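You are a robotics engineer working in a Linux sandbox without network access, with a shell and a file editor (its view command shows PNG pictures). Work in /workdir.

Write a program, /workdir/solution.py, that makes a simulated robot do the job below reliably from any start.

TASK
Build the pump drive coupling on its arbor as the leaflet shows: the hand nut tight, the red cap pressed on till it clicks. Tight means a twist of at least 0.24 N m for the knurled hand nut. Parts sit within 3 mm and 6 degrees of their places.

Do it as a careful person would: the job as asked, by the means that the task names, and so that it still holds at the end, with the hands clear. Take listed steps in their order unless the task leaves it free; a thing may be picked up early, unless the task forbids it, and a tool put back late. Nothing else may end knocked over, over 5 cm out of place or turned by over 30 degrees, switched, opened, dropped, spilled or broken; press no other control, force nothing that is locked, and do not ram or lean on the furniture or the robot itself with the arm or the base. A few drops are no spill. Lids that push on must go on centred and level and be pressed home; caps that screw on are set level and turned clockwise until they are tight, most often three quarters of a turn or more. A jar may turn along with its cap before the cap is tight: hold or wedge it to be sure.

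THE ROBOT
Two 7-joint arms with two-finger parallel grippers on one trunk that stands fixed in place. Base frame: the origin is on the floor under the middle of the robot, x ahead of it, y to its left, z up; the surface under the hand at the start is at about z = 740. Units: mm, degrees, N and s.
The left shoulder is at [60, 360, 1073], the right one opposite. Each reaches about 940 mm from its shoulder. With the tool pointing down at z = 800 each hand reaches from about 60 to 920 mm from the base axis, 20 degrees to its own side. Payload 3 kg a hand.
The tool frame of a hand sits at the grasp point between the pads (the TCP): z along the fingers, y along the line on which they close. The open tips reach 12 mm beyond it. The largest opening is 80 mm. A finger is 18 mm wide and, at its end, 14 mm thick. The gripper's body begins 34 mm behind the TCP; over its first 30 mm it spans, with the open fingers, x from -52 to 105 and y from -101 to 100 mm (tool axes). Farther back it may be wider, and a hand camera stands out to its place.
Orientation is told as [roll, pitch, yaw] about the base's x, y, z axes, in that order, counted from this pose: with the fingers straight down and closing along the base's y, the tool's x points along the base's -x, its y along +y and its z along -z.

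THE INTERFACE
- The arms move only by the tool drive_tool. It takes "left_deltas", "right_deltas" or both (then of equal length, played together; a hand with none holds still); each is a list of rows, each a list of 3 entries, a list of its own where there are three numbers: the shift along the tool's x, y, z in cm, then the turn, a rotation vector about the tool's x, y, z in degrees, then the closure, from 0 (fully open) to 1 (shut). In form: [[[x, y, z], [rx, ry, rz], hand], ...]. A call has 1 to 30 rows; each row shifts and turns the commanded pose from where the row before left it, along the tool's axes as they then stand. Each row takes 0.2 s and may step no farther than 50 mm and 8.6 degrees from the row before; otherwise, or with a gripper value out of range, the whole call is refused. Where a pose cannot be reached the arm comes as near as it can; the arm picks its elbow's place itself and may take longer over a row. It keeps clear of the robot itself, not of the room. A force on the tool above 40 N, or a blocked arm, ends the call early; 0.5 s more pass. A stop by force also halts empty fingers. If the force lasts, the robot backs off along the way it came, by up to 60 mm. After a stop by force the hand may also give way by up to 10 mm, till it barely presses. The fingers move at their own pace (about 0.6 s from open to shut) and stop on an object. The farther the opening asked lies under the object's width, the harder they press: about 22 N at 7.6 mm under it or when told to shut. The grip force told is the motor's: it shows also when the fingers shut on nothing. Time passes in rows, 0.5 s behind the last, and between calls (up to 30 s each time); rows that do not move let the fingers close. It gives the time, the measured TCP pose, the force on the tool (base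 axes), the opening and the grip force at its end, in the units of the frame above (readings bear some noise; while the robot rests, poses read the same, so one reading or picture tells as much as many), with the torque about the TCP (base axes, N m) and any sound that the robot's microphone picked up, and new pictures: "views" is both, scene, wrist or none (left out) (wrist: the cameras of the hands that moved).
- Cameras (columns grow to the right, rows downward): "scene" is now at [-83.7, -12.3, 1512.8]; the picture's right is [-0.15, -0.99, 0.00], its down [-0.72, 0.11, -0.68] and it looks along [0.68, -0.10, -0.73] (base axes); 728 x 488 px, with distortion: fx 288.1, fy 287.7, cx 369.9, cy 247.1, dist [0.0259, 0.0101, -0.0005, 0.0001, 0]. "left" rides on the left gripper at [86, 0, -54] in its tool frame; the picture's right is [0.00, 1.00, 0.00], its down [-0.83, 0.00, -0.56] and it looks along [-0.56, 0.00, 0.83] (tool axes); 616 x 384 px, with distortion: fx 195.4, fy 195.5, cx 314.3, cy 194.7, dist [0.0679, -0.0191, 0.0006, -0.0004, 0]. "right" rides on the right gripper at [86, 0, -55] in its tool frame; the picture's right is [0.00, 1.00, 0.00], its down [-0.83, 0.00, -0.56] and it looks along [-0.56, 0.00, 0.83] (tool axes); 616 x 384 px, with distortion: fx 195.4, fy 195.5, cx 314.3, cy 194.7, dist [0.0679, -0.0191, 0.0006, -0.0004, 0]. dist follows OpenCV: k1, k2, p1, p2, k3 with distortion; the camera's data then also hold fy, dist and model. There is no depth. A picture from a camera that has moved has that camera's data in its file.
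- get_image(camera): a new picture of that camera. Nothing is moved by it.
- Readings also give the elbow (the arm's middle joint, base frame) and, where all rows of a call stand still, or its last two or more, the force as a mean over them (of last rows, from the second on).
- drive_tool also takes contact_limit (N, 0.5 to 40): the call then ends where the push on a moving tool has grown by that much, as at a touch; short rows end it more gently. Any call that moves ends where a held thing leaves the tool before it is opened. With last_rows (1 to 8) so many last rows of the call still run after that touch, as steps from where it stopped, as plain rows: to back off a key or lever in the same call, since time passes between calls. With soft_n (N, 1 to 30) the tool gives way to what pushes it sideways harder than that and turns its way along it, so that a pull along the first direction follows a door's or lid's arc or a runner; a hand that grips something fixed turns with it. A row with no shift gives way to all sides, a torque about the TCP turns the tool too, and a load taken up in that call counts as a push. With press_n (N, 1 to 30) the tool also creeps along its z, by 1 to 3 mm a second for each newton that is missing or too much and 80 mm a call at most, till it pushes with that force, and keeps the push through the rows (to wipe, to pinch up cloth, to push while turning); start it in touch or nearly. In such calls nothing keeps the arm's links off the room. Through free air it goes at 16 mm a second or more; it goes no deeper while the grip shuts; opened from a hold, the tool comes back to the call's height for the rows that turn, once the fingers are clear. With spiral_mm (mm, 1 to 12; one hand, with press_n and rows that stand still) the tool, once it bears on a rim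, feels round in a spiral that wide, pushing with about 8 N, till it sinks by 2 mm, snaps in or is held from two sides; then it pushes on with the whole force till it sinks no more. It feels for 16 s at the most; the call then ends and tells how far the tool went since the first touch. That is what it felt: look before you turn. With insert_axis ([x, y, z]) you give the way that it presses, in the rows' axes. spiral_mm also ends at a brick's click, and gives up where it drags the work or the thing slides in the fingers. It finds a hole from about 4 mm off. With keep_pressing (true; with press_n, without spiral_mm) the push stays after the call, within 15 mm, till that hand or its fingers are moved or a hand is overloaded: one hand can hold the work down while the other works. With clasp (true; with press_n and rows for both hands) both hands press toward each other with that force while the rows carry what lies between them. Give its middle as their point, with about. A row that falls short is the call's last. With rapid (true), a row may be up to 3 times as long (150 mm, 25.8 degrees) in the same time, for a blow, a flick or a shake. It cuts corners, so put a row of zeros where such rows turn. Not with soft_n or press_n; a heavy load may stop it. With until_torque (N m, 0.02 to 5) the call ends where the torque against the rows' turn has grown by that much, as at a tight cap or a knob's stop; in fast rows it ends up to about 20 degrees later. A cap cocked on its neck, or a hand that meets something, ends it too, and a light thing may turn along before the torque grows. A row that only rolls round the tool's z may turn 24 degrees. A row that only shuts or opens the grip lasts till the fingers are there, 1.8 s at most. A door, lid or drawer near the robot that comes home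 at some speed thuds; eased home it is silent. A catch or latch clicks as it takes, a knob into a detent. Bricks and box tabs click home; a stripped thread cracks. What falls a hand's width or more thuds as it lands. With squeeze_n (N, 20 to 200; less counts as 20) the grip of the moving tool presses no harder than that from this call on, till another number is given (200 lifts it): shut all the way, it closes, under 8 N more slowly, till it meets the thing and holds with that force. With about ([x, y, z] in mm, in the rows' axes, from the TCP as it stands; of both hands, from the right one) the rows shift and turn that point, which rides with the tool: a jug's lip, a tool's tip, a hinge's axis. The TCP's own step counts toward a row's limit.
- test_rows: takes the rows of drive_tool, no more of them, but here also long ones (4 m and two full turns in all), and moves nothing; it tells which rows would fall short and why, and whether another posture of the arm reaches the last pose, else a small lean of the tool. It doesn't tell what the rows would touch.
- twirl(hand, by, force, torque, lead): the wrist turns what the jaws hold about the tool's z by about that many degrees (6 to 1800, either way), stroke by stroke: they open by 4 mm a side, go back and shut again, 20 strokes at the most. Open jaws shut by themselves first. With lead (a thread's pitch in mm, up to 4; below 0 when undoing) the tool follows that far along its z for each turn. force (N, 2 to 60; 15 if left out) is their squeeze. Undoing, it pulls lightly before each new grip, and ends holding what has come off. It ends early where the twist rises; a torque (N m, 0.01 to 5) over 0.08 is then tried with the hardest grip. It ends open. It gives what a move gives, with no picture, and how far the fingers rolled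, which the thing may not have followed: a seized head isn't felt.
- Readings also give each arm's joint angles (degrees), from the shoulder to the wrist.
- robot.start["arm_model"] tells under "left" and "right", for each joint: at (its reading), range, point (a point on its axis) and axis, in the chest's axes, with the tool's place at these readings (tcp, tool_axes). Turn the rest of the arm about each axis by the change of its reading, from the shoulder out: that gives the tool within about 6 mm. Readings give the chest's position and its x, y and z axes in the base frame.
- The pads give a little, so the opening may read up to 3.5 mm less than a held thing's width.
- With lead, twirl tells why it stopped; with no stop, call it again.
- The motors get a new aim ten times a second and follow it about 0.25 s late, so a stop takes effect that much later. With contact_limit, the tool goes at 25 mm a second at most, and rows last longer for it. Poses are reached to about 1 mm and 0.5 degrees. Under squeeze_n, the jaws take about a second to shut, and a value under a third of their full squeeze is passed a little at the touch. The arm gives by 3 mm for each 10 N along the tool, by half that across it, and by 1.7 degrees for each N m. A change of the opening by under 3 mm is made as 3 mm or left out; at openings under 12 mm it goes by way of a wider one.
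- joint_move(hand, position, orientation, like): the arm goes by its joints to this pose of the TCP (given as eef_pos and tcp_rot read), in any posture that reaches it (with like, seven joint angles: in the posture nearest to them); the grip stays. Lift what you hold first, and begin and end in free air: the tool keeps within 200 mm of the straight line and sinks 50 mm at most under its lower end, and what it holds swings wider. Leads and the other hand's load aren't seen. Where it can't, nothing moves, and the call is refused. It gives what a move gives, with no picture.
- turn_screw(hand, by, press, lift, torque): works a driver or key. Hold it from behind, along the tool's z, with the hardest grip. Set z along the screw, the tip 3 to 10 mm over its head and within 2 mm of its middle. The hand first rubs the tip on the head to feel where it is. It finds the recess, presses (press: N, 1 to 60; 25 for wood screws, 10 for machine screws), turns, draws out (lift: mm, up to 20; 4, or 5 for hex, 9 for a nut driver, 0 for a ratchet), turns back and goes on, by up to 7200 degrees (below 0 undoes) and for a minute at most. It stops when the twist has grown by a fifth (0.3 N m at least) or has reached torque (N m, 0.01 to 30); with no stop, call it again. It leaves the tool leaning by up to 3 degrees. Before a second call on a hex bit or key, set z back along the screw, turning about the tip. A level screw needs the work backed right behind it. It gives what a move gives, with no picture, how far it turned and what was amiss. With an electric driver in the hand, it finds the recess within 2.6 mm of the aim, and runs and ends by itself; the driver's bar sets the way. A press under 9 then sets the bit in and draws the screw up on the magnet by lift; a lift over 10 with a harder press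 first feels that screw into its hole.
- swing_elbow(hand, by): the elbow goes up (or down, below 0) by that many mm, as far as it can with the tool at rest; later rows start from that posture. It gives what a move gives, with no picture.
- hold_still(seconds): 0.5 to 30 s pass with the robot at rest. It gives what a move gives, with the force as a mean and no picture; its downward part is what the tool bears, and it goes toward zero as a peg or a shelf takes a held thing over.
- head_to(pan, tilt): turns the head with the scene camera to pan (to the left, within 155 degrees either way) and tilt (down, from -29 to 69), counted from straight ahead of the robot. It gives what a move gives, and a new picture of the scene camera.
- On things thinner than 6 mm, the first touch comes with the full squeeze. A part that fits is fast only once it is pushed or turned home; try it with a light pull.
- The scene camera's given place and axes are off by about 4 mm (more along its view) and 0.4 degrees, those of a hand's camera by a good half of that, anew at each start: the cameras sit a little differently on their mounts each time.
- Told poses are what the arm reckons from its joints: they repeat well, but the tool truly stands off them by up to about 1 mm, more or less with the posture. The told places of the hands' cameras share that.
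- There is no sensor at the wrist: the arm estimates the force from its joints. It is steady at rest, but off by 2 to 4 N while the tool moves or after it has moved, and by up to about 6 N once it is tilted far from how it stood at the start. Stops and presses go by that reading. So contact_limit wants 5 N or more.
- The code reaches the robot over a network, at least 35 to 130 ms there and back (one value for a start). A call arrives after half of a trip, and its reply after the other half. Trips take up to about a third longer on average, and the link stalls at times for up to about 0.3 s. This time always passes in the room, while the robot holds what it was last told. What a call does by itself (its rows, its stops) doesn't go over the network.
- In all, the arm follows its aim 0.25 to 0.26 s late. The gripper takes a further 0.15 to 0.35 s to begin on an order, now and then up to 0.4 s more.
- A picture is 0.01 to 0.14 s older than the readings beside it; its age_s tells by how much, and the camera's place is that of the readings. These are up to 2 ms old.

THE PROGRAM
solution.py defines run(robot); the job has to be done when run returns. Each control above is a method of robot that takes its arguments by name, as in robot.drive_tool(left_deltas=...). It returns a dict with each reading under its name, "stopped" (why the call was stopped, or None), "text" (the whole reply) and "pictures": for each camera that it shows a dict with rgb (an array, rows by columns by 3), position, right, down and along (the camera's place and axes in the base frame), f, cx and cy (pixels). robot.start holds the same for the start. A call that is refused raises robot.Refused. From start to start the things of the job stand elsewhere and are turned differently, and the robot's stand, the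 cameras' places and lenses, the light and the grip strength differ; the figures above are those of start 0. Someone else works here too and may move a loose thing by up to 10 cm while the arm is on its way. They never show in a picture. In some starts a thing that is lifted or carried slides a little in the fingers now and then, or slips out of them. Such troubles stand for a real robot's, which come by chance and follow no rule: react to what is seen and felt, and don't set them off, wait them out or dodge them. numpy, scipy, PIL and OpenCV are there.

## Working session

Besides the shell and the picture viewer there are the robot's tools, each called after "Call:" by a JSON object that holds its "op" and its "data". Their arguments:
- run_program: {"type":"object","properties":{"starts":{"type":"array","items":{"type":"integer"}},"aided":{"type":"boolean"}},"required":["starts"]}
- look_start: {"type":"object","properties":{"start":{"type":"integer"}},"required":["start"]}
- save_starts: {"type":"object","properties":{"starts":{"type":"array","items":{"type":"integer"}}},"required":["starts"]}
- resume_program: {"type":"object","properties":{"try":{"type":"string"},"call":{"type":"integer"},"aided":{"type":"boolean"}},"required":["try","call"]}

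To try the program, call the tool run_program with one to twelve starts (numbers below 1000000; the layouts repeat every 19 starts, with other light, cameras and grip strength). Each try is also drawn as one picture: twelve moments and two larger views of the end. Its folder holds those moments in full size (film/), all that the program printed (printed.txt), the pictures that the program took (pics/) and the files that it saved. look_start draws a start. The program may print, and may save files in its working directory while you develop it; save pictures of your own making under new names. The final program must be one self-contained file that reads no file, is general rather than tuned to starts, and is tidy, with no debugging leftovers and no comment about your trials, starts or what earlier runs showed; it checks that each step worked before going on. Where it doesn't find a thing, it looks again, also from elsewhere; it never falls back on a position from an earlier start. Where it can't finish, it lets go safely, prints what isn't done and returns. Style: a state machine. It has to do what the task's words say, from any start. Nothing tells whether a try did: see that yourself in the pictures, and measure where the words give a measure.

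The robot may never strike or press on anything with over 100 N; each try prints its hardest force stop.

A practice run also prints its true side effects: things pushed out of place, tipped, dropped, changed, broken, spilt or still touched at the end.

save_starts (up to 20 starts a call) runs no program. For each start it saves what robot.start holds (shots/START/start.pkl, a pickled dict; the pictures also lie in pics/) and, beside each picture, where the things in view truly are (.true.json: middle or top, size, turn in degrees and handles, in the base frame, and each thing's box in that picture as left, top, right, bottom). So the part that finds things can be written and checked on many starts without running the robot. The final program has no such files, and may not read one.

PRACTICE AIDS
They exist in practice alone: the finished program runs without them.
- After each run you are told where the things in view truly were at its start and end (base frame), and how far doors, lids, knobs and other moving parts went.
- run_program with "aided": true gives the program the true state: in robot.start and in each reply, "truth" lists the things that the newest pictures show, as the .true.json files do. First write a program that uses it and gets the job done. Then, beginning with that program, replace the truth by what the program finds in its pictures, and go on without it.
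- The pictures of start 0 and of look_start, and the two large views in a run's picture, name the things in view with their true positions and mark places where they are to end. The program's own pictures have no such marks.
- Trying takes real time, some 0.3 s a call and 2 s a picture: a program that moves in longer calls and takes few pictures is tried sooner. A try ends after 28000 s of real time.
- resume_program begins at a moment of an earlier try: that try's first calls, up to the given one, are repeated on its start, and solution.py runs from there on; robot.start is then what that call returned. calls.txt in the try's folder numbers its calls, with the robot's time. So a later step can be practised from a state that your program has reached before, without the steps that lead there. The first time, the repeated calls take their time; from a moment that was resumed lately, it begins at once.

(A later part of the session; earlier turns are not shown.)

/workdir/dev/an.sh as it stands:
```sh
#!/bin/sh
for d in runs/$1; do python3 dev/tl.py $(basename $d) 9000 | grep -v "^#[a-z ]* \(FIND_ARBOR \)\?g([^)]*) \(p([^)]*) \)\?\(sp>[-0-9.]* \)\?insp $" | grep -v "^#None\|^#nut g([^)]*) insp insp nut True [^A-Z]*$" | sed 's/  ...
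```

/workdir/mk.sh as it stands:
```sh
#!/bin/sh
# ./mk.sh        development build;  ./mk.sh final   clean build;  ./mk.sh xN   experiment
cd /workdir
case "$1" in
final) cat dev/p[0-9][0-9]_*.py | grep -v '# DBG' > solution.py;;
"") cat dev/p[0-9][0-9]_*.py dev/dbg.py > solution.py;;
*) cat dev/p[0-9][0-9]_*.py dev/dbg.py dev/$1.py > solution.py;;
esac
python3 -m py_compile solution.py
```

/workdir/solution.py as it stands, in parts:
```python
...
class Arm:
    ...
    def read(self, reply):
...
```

Call:
{"op": "run_program", "data": {"starts": [139,140,141,142,143,144,145,146,147,148,149,150], "aided": true}}

```text
start 139: the program ran to its end; ended at 1332 s after 579 calls; force stops 0; side effects: none; picture: runs/047_start139/film.png
truly, at the start (base frame, mm): drive pin middle [650.0, 279.0, 762.0], turned -104.0 degrees; coupling bush middle [543.0, 19.0, 757.0], turned 41.0 degrees; drive pin middle [765.0, 6.0, 762.0], turned 105.0 degrees; coupling bush middle [531.0, -52.0, 757.0], turned -46.0 degrees; drive pin middle [822.0, 208.0, 762.0], turned -9.0 degrees; coupling bush middle [711.0, -275.0, 757.0], turned 63.0 degrees; drive pin middle [490.0, -62.0, 762.0], turned -140.0 degrees; coupling bush middle [804.0, -374.0, 757.0], turned 0.0 degrees; square-bore drive hub middle [614.0, 135.0, 753.0], turned -87.0 degrees; spacer collar middle [482.0, 1.0, 745.0], turned 98.0 degrees; pump-side hub middle [575.0, -215.0, 756.0], turned 72.0 degrees; thrust washer middle [545.0, -347.0, 754.0], turned -73.0 degrees; knurled hand nut middle [752.0, -196.0, 748.0], turned -91.0 degrees; thread guard cap middle [578.0, 232.0, 747.0], turned -81.0 degrees; washer stand middle [545.0, -347.0, 746.0], turned -73.0 degrees; pin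 rack middle [725.0, 190.0, 750.0], turned -90.0 degrees
truly, at the end (base frame, mm): drive pin middle [609.0, -39.0, 788.0], turned -77.0 degrees; coupling bush middle [609.0, -39.0, 793.0], turned 36.0 degrees; coupling bush middle [609.0, -91.0, 793.0], turned -31.0 degrees; drive pin middle [609.0, -91.0, 788.0], turned -64.0 degrees; coupling bush middle [662.0, -91.0, 793.0], turned -18.0 degrees; drive pin middle [661.0, -39.0, 788.0], turned -119.0 degrees; coupling bush middle [661.0, -39.0, 793.0], turned -39.0 degrees; square-bore drive hub middle [635.0, -65.0, 777.0], turned 90.0 degrees; pump-side hub middle [635.0, -65.0, 816.0], turned 90.0 degrees; thrust washer middle [635.0, -66.0, 834.0], turned -20.0 degrees; knurled hand nut middle [635.0, -65.0, 844.0], turned -92.0 degrees; thread guard cap middle [635.0, -65.0, 863.0], turned -93.0 degrees
The pin could not be taken where it was seen; looking again.
The pin has slipped out of the fingers; looking for it.
The pin has slipped out of the fingers; looking for it.
The pin has slipped out of the fingers; looking for it.
The coupling is built.

start 140: the program ran to its end; ended at 931 s after 405 calls; force stops 0; side effects: none; picture: runs/047_start140/film.png
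truly, at the start (base frame, mm): drive pin middle [393.0, 161.0, 762.0], turned -109.0 degrees; coupling bush middle [789.0, 30.0, 757.0], turned -129.0 degrees; drive pin middle [589.0, 428.0, 762.0], turned 77.0 degrees; coupling bush middle [667.0, -320.0, 757.0], turned 83.0 degrees; drive pin middle [726.0, 101.0, 762.0], turned 99.0 degrees; coupling bush middle [681.0, -18.0, 757.0], turned -78.0 degrees; drive pin middle [776.0, 74.0, 762.0], turned -6.0 degrees; coupling bush middle [634.0, -107.0, 757.0], turned 52.0 degrees; square-bore drive hub middle [570.0, 298.0, 753.0], turned 83.0 degrees; spacer collar middle [459.0, 131.0, 745.0], turned 80.0 degrees; pump-side hub middle [525.0, -106.0, 756.0], turned -117.0 degrees; thrust washer middle [516.0, -246.0, 754.0], turned -100.0 degrees; knurled hand nut middle [641.0, -212.0, 748.0], turned -54.0 degrees; thread guard cap middle [773.0, 271.0, 747.0], turned -136.0 degrees; washer stand middle [516.0, -246.0, 746.0], turned -100.0 degrees; pin rack middle [725.0, 340.0, 750.0], turned -90.0 degrees
truly, at the end (base frame, mm): drive pin middle [662.0, 111.0, 788.0], turned 32.0 degrees; coupling bush middle [608.0, 60.0, 793.0], turned -114.0 degrees; coupling bush middle [660.0, 59.0, 793.0], turned 2.0 degrees; drive pin middle [608.0, 60.0, 788.0], turned 129.0 degrees; coupling bush middle [609.0, 112.0, 793.0], turned -6.0 degrees; drive pin middle [610.0, 112.0, 788.0], turned -175.0 degrees; coupling bush middle [662.0, 111.0, 793.0], turned -127.0 degrees; square-bore drive hub middle [635.0, 85.0, 777.0], turned -2.0 degrees; pump-side hub middle [635.0, 85.0, 816.0], turned -1.0 degrees; thrust washer middle [635.0, 84.0, 834.0], turned 44.0 degrees; knurled hand nut middle [635.0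, 85.0, 844.0], turned -117.0 degrees; thread guard cap middle [635.0, 85.0, 863.0], turned 150.0 degrees
The collar could not be taken where it was seen; looking again.
The coupling is built.

start 141: the program ran to its end; ended at 824 s after 369 calls; force stops 0; side effects: none; picture: runs/047_start141/film.png
truly, at the start (base frame, mm): drive pin middle [892.0, 210.0, 762.0], turned 112.0 degrees; coupling bush middle [781.0, -26.0, 757.0], turned -125.0 degrees; drive pin middle [674.0, 110.0, 762.0], turned -8.0 degrees; coupling bush middle [725.0, -18.0, 757.0], turned 39.0 degrees; drive pin middle [516.0, 276.0, 762.0], turned -106.0 degrees; coupling bush middle [494.0, -100.0, 757.0], turned 15.0 degrees; drive pin middle [628.0, 92.0, 762.0], turned -161.0 degrees; coupling bush middle [688.0, -462.0, 757.0], turned 98.0 degrees; square-bore drive hub middle [488.0, 144.0, 753.0], turned 108.0 degrees; spacer collar middle [539.0, -23.0, 745.0], turned 11.0 degrees; pump-side hub middle [694.0, -284.0, 756.0], turned 29.0 degrees; thrust washer middle [487.0, -377.0, 754.0], turned -53.0 degrees; knurled hand nut middle [512.0, -218.0, 748.0], turned -158.0 degrees; thread guard cap middle [592.0, 87.0, 747.0], turned 140.0 degrees; washer stand middle [487.0, -377.0, 746.0], turned -53.0 degrees; pin rack middle [725.0, 190.0, 750.0], turned -90.0 degrees
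truly, at the end (base frame, mm): drive pin middle [609.0, -39.0, 788.0], turned 81.0 degrees; coupling bush middle [609.0, -39.0, 793.0], turned -140.0 degrees; drive pin middle [661.0, -91.0, 788.0], turned 142.0 degrees; coupling bush middle [609.0, -91.0, 793.0], turned 80.0 degrees; drive pin middle [609.0, -91.0, 788.0], turned -166.0 degrees; coupling bush middle [661.0, -39.0, 793.0], turned 27.0 degrees; drive pin middle [661.0, -39.0, 788.0], turned 99.0 degrees; coupling bush middle [661.0, -91.0, 793.0], turned 31.0 degrees; square-bore drive hub middle [635.0, -65.0, 777.0], turned -1.0 degrees; pump-side hub middle [635.0, -65.0, 816.0], turned 90.0 degrees; thrust washer middle [635.0, -65.0, 834.0], turned 12.0 degrees; knurled hand nut middle [635.0, -65.0, 844.0], turned 162.0 degrees; thread guard cap middle [635.0, -65.0, 863.0], turned 120.0 degrees
The coupling is built.

start 142: the program ran to its end; ended at 815 s after 356 calls; force stops 0; side effects: none; picture: runs/047_start142/film.png
truly, at the start (base frame, mm): drive pin middle [635.0, 257.0, 762.0], turned -137.0 degrees; coupling bush middle [770.0, -58.0, 757.0], turned -99.0 degrees; drive pin middle [645.0, 210.0, 762.0], turned -146.0 degrees; coupling bush middle [647.0, -369.0, 757.0], turned 47.0 degrees; drive pin middle [773.0, 111.0, 762.0], turned 70.0 degrees; coupling bush middle [857.0, -340.0, 757.0], turned 39.0 degrees; drive pin middle [730.0, 118.0, 762.0], turned 138.0 degrees; coupling bush middle [575.0, -291.0, 757.0], turned -18.0 degrees; square-bore drive hub middle [549.0, 430.0, 753.0], turned 69.0 degrees; spacer collar middle [488.0, 125.0, 745.0], turned -130.0 degrees; pump-side hub middle [465.0, -83.0, 756.0], turned -135.0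 degrees; thrust washer middle [675.0, -261.0, 754.0], turned -116.0 degrees; knurled hand nut middle [824.0, -173.0, 748.0], turned -64.0 degrees; thread guard cap middle [807.0, 382.0, 747.0], turned 99.0 degrees; washer stand middle [675.0, -261.0, 746.0], turned -116.0 degrees; pin rack middle [725.0, 340.0, 750.0], turned -90.0 degrees
truly, at the end (base frame, mm): drive pin middle [661.0, 112.0, 788.0], turned -49.0 degrees; coupling bush middle [660.0, 112.0, 793.0], turned 101.0 degrees; coupling bush middle [609.0, 111.0, 793.0], turned 144.0 degrees; drive pin middle [609.0, 111.0, 788.0], turned 41.0 degrees; coupling bush middle [610.0, 59.0, 793.0], turned 98.0 degrees; drive pin middle [610.0, 59.0, 788.0], turned 126.0 degrees; coupling bush middle [662.0, 60.0, 793.0], turned -127.0 degrees; square-bore drive hub middle [635.0, 85.0, 777.0], turned 1.0 degrees; pump-side hub middle [635.0, 85.0, 816.0], turned -89.0 degrees; thrust washer middle [635.0, 86.0, 834.0], turned 9.0 degrees; knurled hand nut middle [635.0, 85.0, 844.0], turned -134.0 degrees; thread guard cap middle [635.0, 85.0, 863.0], turned 64.0 degrees
The coupling is built.

start 143: the program ran to its end; ended at 960 s after 424 calls; force stops 0; side effects: none; picture: runs/047_start143/film.png
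truly, at the start (base frame, mm): drive pin middle [583.0, 212.0, 762.0], turned 166.0 degrees; coupling bush middle [544.0, -478.0, 757.0], turned -148.0 degrees; drive pin middle [460.0, 114.0, 762.0], turned 124.0 degrees; coupling bush middle [765.0, -173.0, 757.0], turned -26.0 degrees; drive pin middle [768.0, -44.0, 762.0], turned -138.0 degrees; coupling bush middle [760.0, -410.0, 757.0], turned 132.0 degrees; drive pin middle [608.0, 61.0, 762.0], turned 136.0 degrees; coupling bush middle [736.0, -467.0, 757.0], turned 122.0 degrees; square-bore drive hub middle [471.0, -72.0, 753.0], turned -95.0 degrees; spacer collar middle [538.0, 191.0, 745.0], turned -89.0 degrees; pump-side hub middle [678.0, -282.0, 756.0], turned -161.0 degrees; thrust washer middle [610.0, -447.0, 754.0], turned -91.0 degrees; knurled hand nut middle [566.0, -254.0, 748.0], turned 36.0 degrees; thread guard cap middle [498.0, 274.0, 747.0], turned -100.0 degrees; washer stand middle [610.0, -447.0, 746.0], turned -91.0 degrees
truly, at the end (base frame, mm): drive pin middle [610.0, -88.0, 788.0], turned 15.0 degrees; coupling bush middle [662.0, -89.0, 793.0], turned -120.0 degrees; drive pin middle [662.0, -89.0, 788.0], turned 96.0 degrees; coupling bush middle [609.0, -88.0, 793.0], turned -18.0 degrees; drive pin middle [661.0, -142.0, 788.0], turned 11.0 degrees; coupling bush middle [608.0, -141.0, 793.0], turned -75.0 degrees; drive pin middle [608.0, -140.0, 788.0], turned -66.0 degrees; coupling bush middle [661.0, -141.0, 793.0], turned 41.0 degrees; square-bore drive hub middle [635.0, -115.0, 777.0], turned -92.0 degrees; pump-side hub middle [635.0, -115.0, 816.0], turned 180.0 degrees; thrust washer middle [635.0, -115.0, 834.0], turned -16.0 degrees; knurled hand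 nut middle [635.0, -115.0, 844.0], turned -4.0 degrees; thread guard cap middle [635.0, -115.0, 863.0], turned 169.0 degrees
The pin has slipped out of the fingers; looking for it.
The coupling is built.

start 144: the program ran to its end; ended at 1106 s after 491 calls; force stops 0; side effects: none; picture: runs/047_start144/film.png
truly, at the start (base frame, mm): drive pin middle [704.0, -29.0, 762.0], turned 41.0 degrees; coupling bush middle [769.0, -358.0, 757.0], turned 140.0 degrees; drive pin middle [470.0, 168.0, 762.0], turned 115.0 degrees; coupling bush middle [488.0, -398.0, 757.0], turned -65.0 degrees; drive pin middle [479.0, 120.0, 762.0], turned 13.0 degrees; coupling bush middle [548.0, -100.0, 757.0], turned -122.0 degrees; drive pin middle [743.0, -39.0, 762.0], turned -3.0 degrees; coupling bush middle [634.0, -130.0, 757.0], turned -106.0 degrees; square-bore drive hub middle [612.0, 173.0, 753.0], turned -67.0 degrees; spacer collar middle [536.0, 297.0, 745.0], turned -18.0 degrees; pump-side hub middle [701.0, -240.0, 756.0], turned 91.0 degrees; thrust washer middle [600.0, -324.0, 754.0], turned -89.0 degrees; knurled hand nut middle [706.0, -382.0, 748.0], turned 7.0 degrees; thread guard cap middle [447.0, -50.0, 747.0], turned -125.0 degrees; washer stand middle [600.0, -324.0, 746.0], turned -89.0 degrees; pin rack middle [725.0, 240.0, 750.0], turned -90.0 degrees
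truly, at the end (base frame, mm): drive pin middle [609.0, 11.0, 788.0], turned 34.0 degrees; coupling bush middle [609.0, -42.0, 793.0], turned -75.0 degrees; drive pin middle [661.0, 11.0, 788.0], turned -145.0 degrees; coupling bush middle [662.0, -41.0, 793.0], turned -135.0 degrees; drive pin middle [609.0, -41.0, 788.0], turned -55.0 degrees; coupling bush middle [661.0, 11.0, 793.0], turned -70.0 degrees; drive pin middle [661.0, -41.0, 788.0], turned 168.0 degrees; coupling bush middle [609.0, 10.0, 793.0], turned -87.0 degrees; square-bore drive hub middle [635.0, -15.0, 777.0], turned -90.0 degrees; spacer collar middle [635.0, -15.0, 795.0], turned -87.0 degrees; pump-side hub middle [635.0, -15.0, 816.0], turned 91.0 degrees; thrust washer middle [635.0, -16.0, 834.0], turned 14.0 degrees; knurled hand nut middle [635.0, -15.0, 844.0], turned -12.0 degrees; thread guard cap middle [635.0, -15.0, 863.0], turned -129.0 degrees
The pin could not be taken where it was seen; looking again.
The pin has slipped out of the fingers; looking for it.
The coupling is built.

start 145: the program ran to its end; ended at 825 s after 355 calls; force stops 0; side effects: none; picture: runs/047_start145/film.png
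truly, at the start (base frame, mm): drive pin middle [530.0, 138.0, 762.0], turned 31.0 degrees; coupling bush middle [769.0, 13.0, 757.0], turned -113.0 degrees; drive pin middle [663.0, 320.0, 762.0], turned 141.0 degrees; coupling bush middle [706.0, -284.0, 757.0], turned 126.0 degrees; drive pin middle [669.0, -104.0, 762.0], turned -137.0 degrees; coupling bush middle [883.0, -339.0, 757.0], turned -160.0 degrees; drive pin middle [770.0, 335.0, 762.0], turned -8.0 degrees; coupling bush middle [781.0, -288.0, 757.0], turned -108.0 degrees; square-bore drive hub middle [466.0, 15.0, 753.0], turned 65.0 degrees; spacer collar middle [840.0, 254.0, 745.0], turned 27.0 degrees; pump-side hub middle [602.0, -198.0, 756.0], turned 31.0 degrees; thrust washer middle [506.0, -327.0, 754.0], turned -68.0 degrees; knurled hand nut middle [735.0, -152.0, 748.0], turned -122.0 degrees; thread guard cap middle [648.0, 149.0, 747.0], turned 102.0 degrees; washer stand middle [506.0, -327.0, 746.0], turned -68.0 degrees
truly, at the end (base frame, mm): coupling bush middle [609.0, -41.0, 793.0], turned -78.0 degrees; drive pin middle [661.0, 10.0, 788.0], turned -147.0 degrees; coupling bush middle [661.0, -41.0, 793.0], turned 64.0 degrees; drive pin middle [609.0, 11.0, 788.0], turned -118.0 degrees; coupling bush middle [609.0, 11.0, 793.0], turned 85.0 degrees; drive pin middle [609.0, -41.0, 788.0], turned -27.0 degrees; coupling bush middle [661.0, 11.0, 793.0], turned 161.0 degrees; square-bore drive hub middle [635.0, -15.0, 777.0], turned 89.0 degrees; pump-side hub middle [635.0, -15.0, 816.0], turned -180.0 degrees; thrust washer middle [635.0, -16.0, 834.0], turned 16.0 degrees; knurled hand nut middle [635.0, -15.0, 844.0], turned -99.0 degrees; thread guard cap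 middle [635.0, -15.0, 863.0], turned 66.0 degrees
The coupling is built.

start 146: the program ran to its end; ended at 879 s after 380 calls; force stops 0; side effects: none; picture: runs/047_start146/film.png
truly, at the start (base frame, mm): drive pin middle [604.0, 165.0, 762.0], turned -94.0 degrees; coupling bush middle [652.0, -508.0, 757.0], turned 112.0 degrees; drive pin middle [724.0, 254.0, 762.0], turned -11.0 degrees; coupling bush middle [836.0, -330.0, 757.0], turned -161.0 degrees; drive pin middle [703.0, 51.0, 762.0], turned 105.0 degrees; coupling bush middle [663.0, -424.0, 757.0], turned 119.0 degrees; drive pin middle [944.0, 265.0, 762.0], turned 176.0 degrees; coupling bush middle [856.0, -451.0, 757.0], turned -130.0 degrees; square-bore drive hub middle [521.0, 38.0, 753.0], turned 163.0 degrees; spacer collar middle [686.0, 386.0, 745.0], turned 132.0 degrees; pump-side hub middle [740.0, -214.0, 756.0], turned -129.0 degrees; thrust washer middle [498.0, -351.0, 754.0], turned -74.0 degrees; knurled hand nut middle [798.0, -49.0, 748.0], turned 24.0 degrees; thread guard cap middle [847.0, 76.0, 747.0], turned 50.0 degrees; pin rack middle [775.0, 190.0, 750.0], turned -90.0 degrees; inlet dust cap middle [615.0, 510.0, 748.0], turned -90.0 degrees
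truly, at the end (base frame, mm): drive pin middle [710.0, -92.0, 788.0], turned 27.0 degrees; coupling bush middle [713.0, -40.0, 793.0], turned 111.0 degrees; drive pin middle [658.0, -90.0, 788.0], turned -164.0 degrees; coupling bush middle [660.0, -37.0, 793.0], turned -170.0 degrees; drive pin middle [712.0, -40.0, 788.0], turned -118.0 degrees; coupling bush middle [710.0, -92.0, 793.0], turned 19.0 degrees; drive pin middle [660.0, -38.0, 788.0], turned 134.0 degrees; coupling bush middle [658.0, -90.0, 793.0], turned -77.0 degrees; square-bore drive hub middle [685.0, -65.0, 777.0], turned 178.0 degrees; pump-side hub middle [685.0, -65.0, 816.0], turned -94.0 degrees; knurled hand nut middle [685.0, -65.0, 844.0], turned -155.0 degrees; thread guard cap middle [685.0, -65.0, 863.0], turned 81.0 degrees
The coupling is built.

start 147: the program ran to its end; ended at 908 s after 399 calls; force stops 0; side effects: none; picture: runs/047_start147/film.png
truly, at the start (base frame, mm): drive pin middle [598.0, 249.0, 762.0], turned 0.0 degrees; coupling bush middle [604.0, -311.0, 757.0], turned -33.0 degrees; drive pin middle [557.0, 193.0, 762.0], turned 49.0 degrees; coupling bush middle [749.0, -92.0, 757.0], turned 58.0 degrees; drive pin middle [764.0, 24.0, 762.0], turned -1.0 degrees; coupling bush middle [703.0, -422.0, 757.0], turned 88.0 degrees; drive pin middle [500.0, 372.0, 762.0], turned 55.0 degrees; coupling bush middle [681.0, -231.0, 757.0], turned -159.0 degrees; square-bore drive hub middle [824.0, 344.0, 753.0], turned -101.0 degrees; spacer collar middle [449.0, 206.0, 745.0], turned -87.0 degrees; pump-side hub middle [778.0, -309.0, 756.0], turned -5.0 degrees; thrust washer middle [597.0, -176.0, 754.0], turned -98.0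 degrees; knurled hand nut middle [524.0, 22.0, 748.0], turned -84.0 degrees; thread guard cap middle [777.0, 78.0, 747.0], turned 91.0 degrees; washer stand middle [597.0, -176.0, 746.0], turned -98.0 degrees; pin rack middle [725.0, 290.0, 750.0], turned -90.0 degrees
truly, at the end (base frame, mm): drive pin middle [609.0, 9.0, 788.0], turned -90.0 degrees; coupling bush middle [662.0, 9.0, 793.0], turned -113.0 degrees; coupling bush middle [609.0, 8.0, 793.0], turned 112.0 degrees; drive pin middle [609.0, 61.0, 788.0], turned -61.0 degrees; coupling bush middle [661.0, 61.0, 793.0], turned 79.0 degrees; drive pin middle [661.0, 61.0, 788.0], turned 124.0 degrees; coupling bush middle [609.0, 61.0, 793.0], turned -85.0 degrees; square-bore drive hub middle [635.0, 35.0, 777.0], turned -180.0 degrees; pump-side hub middle [635.0, 35.0, 816.0], turned 1.0 degrees; thrust washer middle [635.0, 35.0, 834.0], turned 15.0 degrees; knurled hand nut middle [635.0, 35.0, 844.0], turned 147.0 degrees; thread guard cap middle [635.0, 35.0, 863.0], turned 37.0 degrees
The coupling is built.

start 148: the program ran to its end; ended at 888 s after 407 calls; force stops 0; side effects: none; picture: runs/047_start148/film.png
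truly, at the start (base frame, mm): drive pin middle [792.0, 210.0, 762.0], turned 116.0 degrees; coupling bush middle [947.0, -373.0, 757.0], turned 55.0 degrees; drive pin middle [599.0, 58.0, 762.0], turned 175.0 degrees; coupling bush middle [772.0, -88.0, 757.0], turned -95.0 degrees; drive pin middle [658.0, 37.0, 762.0], turned 34.0 degrees; coupling bush middle [782.0, -398.0, 757.0], turned 39.0 degrees; drive pin middle [621.0, 210.0, 762.0], turned 173.0 degrees; coupling bush middle [633.0, -304.0, 757.0], turned -100.0 degrees; square-bore drive hub middle [430.0, 45.0, 753.0], turned -76.0 degrees; spacer collar middle [427.0, 156.0, 745.0], turned -160.0 degrees; pump-side hub middle [487.0, -281.0, 756.0], turned -149.0 degrees; thrust washer middle [578.0, -457.0, 754.0], turned -85.0 degrees; knurled hand nut middle [760.0, -160.0, 748.0], turned -105.0 degrees; thread guard cap middle [783.0, 140.0, 747.0], turned -88.0 degrees; inlet dust cap middle [565.0, 460.0, 748.0], turned -90.0 degrees; inlet dust cap middle [625.0, 460.0, 748.0], turned -90.0 degrees
truly, at the end (base frame, mm): drive pin middle [609.0, -141.0, 788.0], turned 166.0 degrees; coupling bush middle [609.0, -141.0, 793.0], turned 135.0 degrees; drive pin middle [661.0, -88.0, 788.0], turned 95.0 degrees; coupling bush middle [609.0, -89.0, 793.0], turned -120.0 degrees; drive pin middle [662.0, -141.0, 788.0], turned -156.0 degrees; coupling bush middle [662.0, -141.0, 793.0], turned -90.0 degrees; drive pin middle [609.0, -89.0, 788.0], turned 23.0 degrees; coupling bush middle [661.0, -88.0, 793.0], turned -120.0 degrees; square-bore drive hub middle [635.0, -115.0, 777.0], turned -90.0 degrees; pump-side hub middle [635.0, -115.0, 816.0], turned -89.0 degrees; thrust washer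 middle [635.0, -115.0, 834.0], turned 18.0 degrees; knurled hand nut middle [635.0, -115.0, 844.0], turned -104.0 degrees; thread guard cap middle [635.0, -115.0, 863.0], turned -77.0 degrees
The coupling is built.

start 149: the program ran to its end; ended at 960 s after 415 calls; force stops 0; side effects: none; picture: runs/047_start149/film.png
truly, at the start (base frame, mm): drive pin middle [723.0, 279.0, 762.0], turned -76.0 degrees; coupling bush middle [756.0, -73.0, 757.0], turned 10.0 degrees; drive pin middle [542.0, 52.0, 762.0], turned -79.0 degrees; coupling bush middle [655.0, -90.0, 757.0], turned -90.0 degrees; drive pin middle [792.0, 38.0, 762.0], turned 155.0 degrees; coupling bush middle [759.0, -293.0, 757.0], turned 180.0 degrees; drive pin middle [597.0, 378.0, 762.0], turned -100.0 degrees; coupling bush middle [820.0, -138.0, 757.0], turned -127.0 degrees; square-bore drive hub middle [634.0, 275.0, 753.0], turned 92.0 degrees; spacer collar middle [503.0, 398.0, 745.0], turned 159.0 degrees; pump-side hub middle [555.0, -107.0, 756.0], turned -118.0 degrees; thrust washer middle [674.0, -199.0, 754.0], turned -103.0 degrees; knurled hand nut middle [755.0, -213.0, 748.0], turned 140.0 degrees; thread guard cap middle [837.0, 338.0, 747.0], turned -104.0 degrees; washer stand middle [674.0, -199.0, 746.0], turned -103.0 degrees; pin rack middle [775.0, 340.0, 750.0], turned -90.0 degrees
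truly, at the end (base frame, mm): coupling bush middle [659.0, 112.0, 793.0], turned 9.0 degrees; drive pin middle [658.0, 60.0, 788.0], turned -119.0 degrees; coupling bush middle [711.0, 111.0, 793.0], turned 99.0 degrees; drive pin middle [659.0, 112.0, 788.0], turned 115.0 degrees; coupling bush middle [710.0, 59.0, 793.0], turned 31.0 degrees; drive pin middle [712.0, 111.0, 788.0], turned 3.0 degrees; coupling bush middle [658.0, 60.0, 793.0], turned -92.0 degrees; square-bore drive hub middle [685.0, 85.0, 777.0], turned 88.0 degrees; pump-side hub middle [685.0, 85.0, 816.0], turned -90.0 degrees; thrust washer middle [685.0, 86.0, 834.0], turned -18.0 degrees; knurled hand nut middle [685.0, 85.0, 844.0], turned 94.0 degrees; thread guard cap middle [685.0, 85.0, 863.0], turned -152.0 degrees
The pump hub has slipped out of the fingers; looking for it.
The coupling is built.

start 150: the program ran to its end; ended at 1013 s after 439 calls; force stops 0; side effects: none; picture: runs/047_start150/film.png
truly, at the start (base frame, mm): drive pin middle [638.0, 253.0, 762.0], turned 82.0 degrees; coupling bush middle [685.0, -204.0, 757.0], turned -152.0 degrees; drive pin middle [720.0, -44.0, 762.0], turned 178.0 degrees; coupling bush middle [777.0, -193.0, 757.0], turned -64.0 degrees; drive pin middle [763.0, 58.0, 762.0], turned 113.0 degrees; coupling bush middle [456.0, 131.0, 757.0], turned 170.0 degrees; drive pin middle [752.0, 125.0, 762.0], turned 115.0 degrees; coupling bush middle [764.0, -353.0, 757.0], turned 166.0 degrees; square-bore drive hub middle [377.0, 244.0, 753.0], turned 165.0 degrees; spacer collar middle [798.0, 336.0, 745.0], turned -65.0 degrees; pump-side hub middle [617.0, -72.0, 756.0], turned 11.0 degrees; thrust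 washer middle [536.0, -204.0, 754.0], turned -123.0 degrees; knurled hand nut middle [834.0, -306.0, 748.0], turned -22.0 degrees; thread guard cap middle [767.0, 181.0, 747.0], turned -9.0 degrees; washer stand middle [536.0, -204.0, 746.0], turned -123.0 degrees; pin rack middle [725.0, 340.0, 750.0], turned -90.0 degrees
truly, at the end (base frame, mm): coupling bush middle [662.0, 110.0, 793.0], turned 79.0 degrees; drive pin middle [609.0, 112.0, 788.0], turned 167.0 degrees; coupling bush middle [608.0, 59.0, 793.0], turned -13.0 degrees; drive pin middle [608.0, 59.0, 788.0], turned 113.0 degrees; coupling bush middle [660.0, 58.0, 793.0], turned 179.0 degrees; drive pin middle [662.0, 111.0, 788.0], turned -77.0 degrees; coupling bush middle [609.0, 112.0, 793.0], turned -151.0 degrees; square-bore drive hub middle [635.0, 85.0, 777.0], turned 89.0 degrees; pump-side hub middle [635.0, 85.0, 816.0], turned 88.0 degrees; thrust washer middle [635.0, 85.0, 834.0], turned 160.0 degrees; knurled hand nut middle [635.0, 85.0, 844.0], turned -65.0 degrees; thread guard cap middle [635.0, 85.0, 863.0], turned -74.0 degrees
The bush could not be taken where it was seen; looking again.
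The bush has slipped out of the fingers; looking for it.
The coupling is built.
```

```bash
cd /workdir; dev/an.sh '047*' 170 | head -220
```

```text
047_start139 
#pin g(r y180 t15 c14) close(0.35 e[-1.4, -0.9, -0.5]) MISS SURVEY g(r y180 t15 c14) insp 
#pin g(l y-50 t15 c9) drop RECOVER LOST SURVEY s(0.58 e5 t76) T(pin [607, 36, 751] 76) g(l y-180 t15 c13) drop RECOVER LOST SURVEY s(0.58 e5 t90) s(0.44 e5 t76) T(pin [82
#pin STUDY st(l90 0.57 e[-1.8 0.3 0.2] t76) g(l y-78 t0 c86) STAGE set down [414.64 -15.5 752.62] -46.64 0.12 STUDY st(l90 0.67 e[-1.4 -2. -0.1] t90) g(r y134 t45 c20) cl
#cap g(l y-60 t0 c4) off [-0.1 -0.4 -6.5] 6.61 insp 
047_start140 
#drive hub FIND_ARBOR s(0.51 e2 t0) STUDY st(l0 0.8 e[0.8 0.8 -0.1] t0) g(l y-20 t45 c12) p(t45) sp>-0.5 insp 
#collar g(l y-70 t15 c15) close(0.01 e[34.9, 43.0, -0.1]) MISS SURVEY g(l y-80 t15 c15) insp 
#cap g(l y0 t0 c4) off [-0.6 -0.7 -4.3] 4.5 insp 
047_start141 
#pin g(r y180 t15 c13) close(0.5 e[-1.0, 0.2, -0.5]) insp 
#cap g(l y-70 t0 c4) off [-0.6 -1.5 -4.8] 5.57 insp 
047_start142 
047_start143 
#pin g(r y100 t15 c9) close(0.51 e[2.2, -0.5, -0.5]) drop RECOVER LOST insp(z0.16 s0.2 n160 t[0.0]) SURVEY s(0.6 e6 t90) T(pin [614, 85, 746] 90) g(r y90 t15 c9) insp 
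#pin g(r y180 t15 c12) close(0.51 e[2.2, -0.1, -0.5]) sp>2.1 insp 
#pin STUDY st(l90 0.71 e[-1.4 1.1 -0.1] t90) g(l y35 t45 c19) p(t-45) insp 
#bush g(r y140 t15 c9) ih([0.78 -0.69 -20.47] -0.07 0.78 61 err [1.2 0.6 -1.] tilt 1) insp 
#cap g(l y-60 t15 c7) off [0. -0.8 -5.4] 5.88 insp 
047_start144 
#pin g(l y-70 t15 c10) close(0.31 e[-4.7, -0.5, -0.5]) MISS SURVEY g(l y-70 t15 c11) close(0.45 e[-1.4, 1.4, -0.5]) drop RECOVER LOST SURVEY s(0.47 e4 t90) T(pin [521, 82
#pin STUDY st(l90 0.64 e[-2.2 1.7 -0.1] t90) g(r y84 t45 c34) close(0.67 e[-4.9, -1.1, -0.1]) p(t-45) insp 
#cap g(r y80 t0 c4) off [0.3 0.8 -6.5] 6.66 insp 
047_start145 
#bush g(r y-110 t45 c25) p(t45) insp(z1.96 s0.79 n87 t[0.0]) 
#washer g(r y20 t15 c12) close(0.77 e[-0.7, -2.9, -0.2]) insp 
#nut g(r y0 t0 c1) close(0.64 e[0.5, -3.2, -0.0]) insp insp nut True [-0.06 -0.17 96.24] 0.72 err [0.4 -3.3 0.3] tilt 0 
047_start146 
#pin g(l y-200 t45 c48) p(t45) ih([1.12 -0.47 -2.61] -0.07 0.81 22 err [0.2 0.8 -3.6] tilt 0) insp 
#cap g(l y-180 t30 c16) p(t30) off [0. 0.7 -5.6] 6.09 insp 
047_start147 
#pin g(l y-40 t15 c9) close(0.51 e[-0.5, -0.8, -0.5]) insp 
#pin g(r y180 t15 c15) close(0.46 e[-0.5, 1.0, -0.5]) insp 
#nut g(l y-30 t0 c3) sp>0.2 insp insp nut True [-0.04 0.31 95.97] 0.61 err [-0.6 -0.1 -0.5] tilt 0 
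047_start148 
#pin g(r y130 t15 c11) ih([4.72 -0.58 -1.2] -0.14 0.74 30 err [0.7 -3. -1.5] tilt 0) insp 
#bush !! TEST right hand : row 5 (row 5: joint 2, 7 at its end (1 is at the shoulder); short by 42 !! TEST right hand : row 5 (row 5: joint 2, 7 at its end (1 is at the s
#cap g(l y-160 t15 c10) off [0.4 -0.5 -3.9] 4.07 insp 
047_start149 
#drive hub FIND_ARBOR g(l y-110 t45 c13) p(t45) off [-0.21 0.44 3.91] 4.16 insp 
#pump hub g(l y-140 t45 c12) p(t45) drop RECOVER LOST SURVEY STUDY elbow refused [602.01 -87.23 860.] 206.71 0.0 elbow refused [602.01 -87.23 930.] 206.71 0.0 st(l0 0.81 
#cap g(l y-10 t0 c8) sp>2.3 off [-0.1 -0.4 -6.1] 6.4 insp 
047_start150 
#bush g(l y-70 t15 c8) close(0.03 e[62.4, -48.3, -0.5]) MISS SURVEY g(l y-70 t15 c8) ih([0.24 0.63 -17.6] 0.02 0.69 65 err [0.4 0.6 -1.1] tilt 2) insp 
#bush g(l y-190 t30 c18) p(t30) drop RECOVER LOST SURVEY g(l y-190 t30 c17) p(t30) insp 
#cap g(l y-10 t0 c4) off [-0.1 -0.4 -5.7] 5.71 insp 
```

```bash
cd /workdir; ./mk.sh final; wc -l solution.py; awk 'length>120' solution.py; grep -n -i -E "DBG|note\(|truth|open\(|pickle|Spy|__import__|start [0-9]" solution.py; python3 -m pyflakes solution.py 2>&1 | head; python3 - <<'E'
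import ast,re
src=open('/workdir/solution.py').read()
t=ast.parse(src)
names=[n.name for n in ast.walk(t) if isinstance(n,(ast.FunctionDef,ast.ClassDef))]
names+= [x.id for n in t.body if isinstance(n,ast.Assign) for tt in n.targets for x in ast.walk(tt) if isinstance(x,ast.Name)]
for n in sorted(set(names)):
    if len(re.findall(r'\b'+n+r'\b',src))<2: print('unused',n)
attrs={x.attr for x in ast.walk(t) if isinstance(x,ast.Attribute) and isinstance(x.ctx,ast.Store)}
loads={x.attr for x in ast.walk(t) if isinstance(x,ast.Attribute) and isinstance(x.ctx,ast.Load)}
print('stored only',attrs-loads)
E
grep -n "#" solution.py; cp solution.py dev_old/final_c.py; md5sum solution.py
```

```text
1918 solution.py
python3.13: No module named pyflakes
unused __mul__
stored only set()
13:# ---------------------------------------------------------------- geometry
246:# ---------------------------------------------------------------- the kit and the hand (mm)
343:# ---------------------------------------------------------------- pictures and edge fitting
529:# ---------------------------------------------------------------- finding things
800:# ---------------------------------------------------------------- the arms
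1005:# ---------------------------------------------------------------- planning
1257:# ---------------------------------------------------------------- the job
1301:    # ---- what is known
1379:    # ---- moving about
1429:    # ---- looking
1474:    # ---- states: finding things
1577:    # ---- states: taking a part
1730:    # ---- states: putting it on
1845:    # ---- states: the nut
1900:    # ---- the end
27b93632bb905de5d749d63fd4a1ba77  solution.py
```

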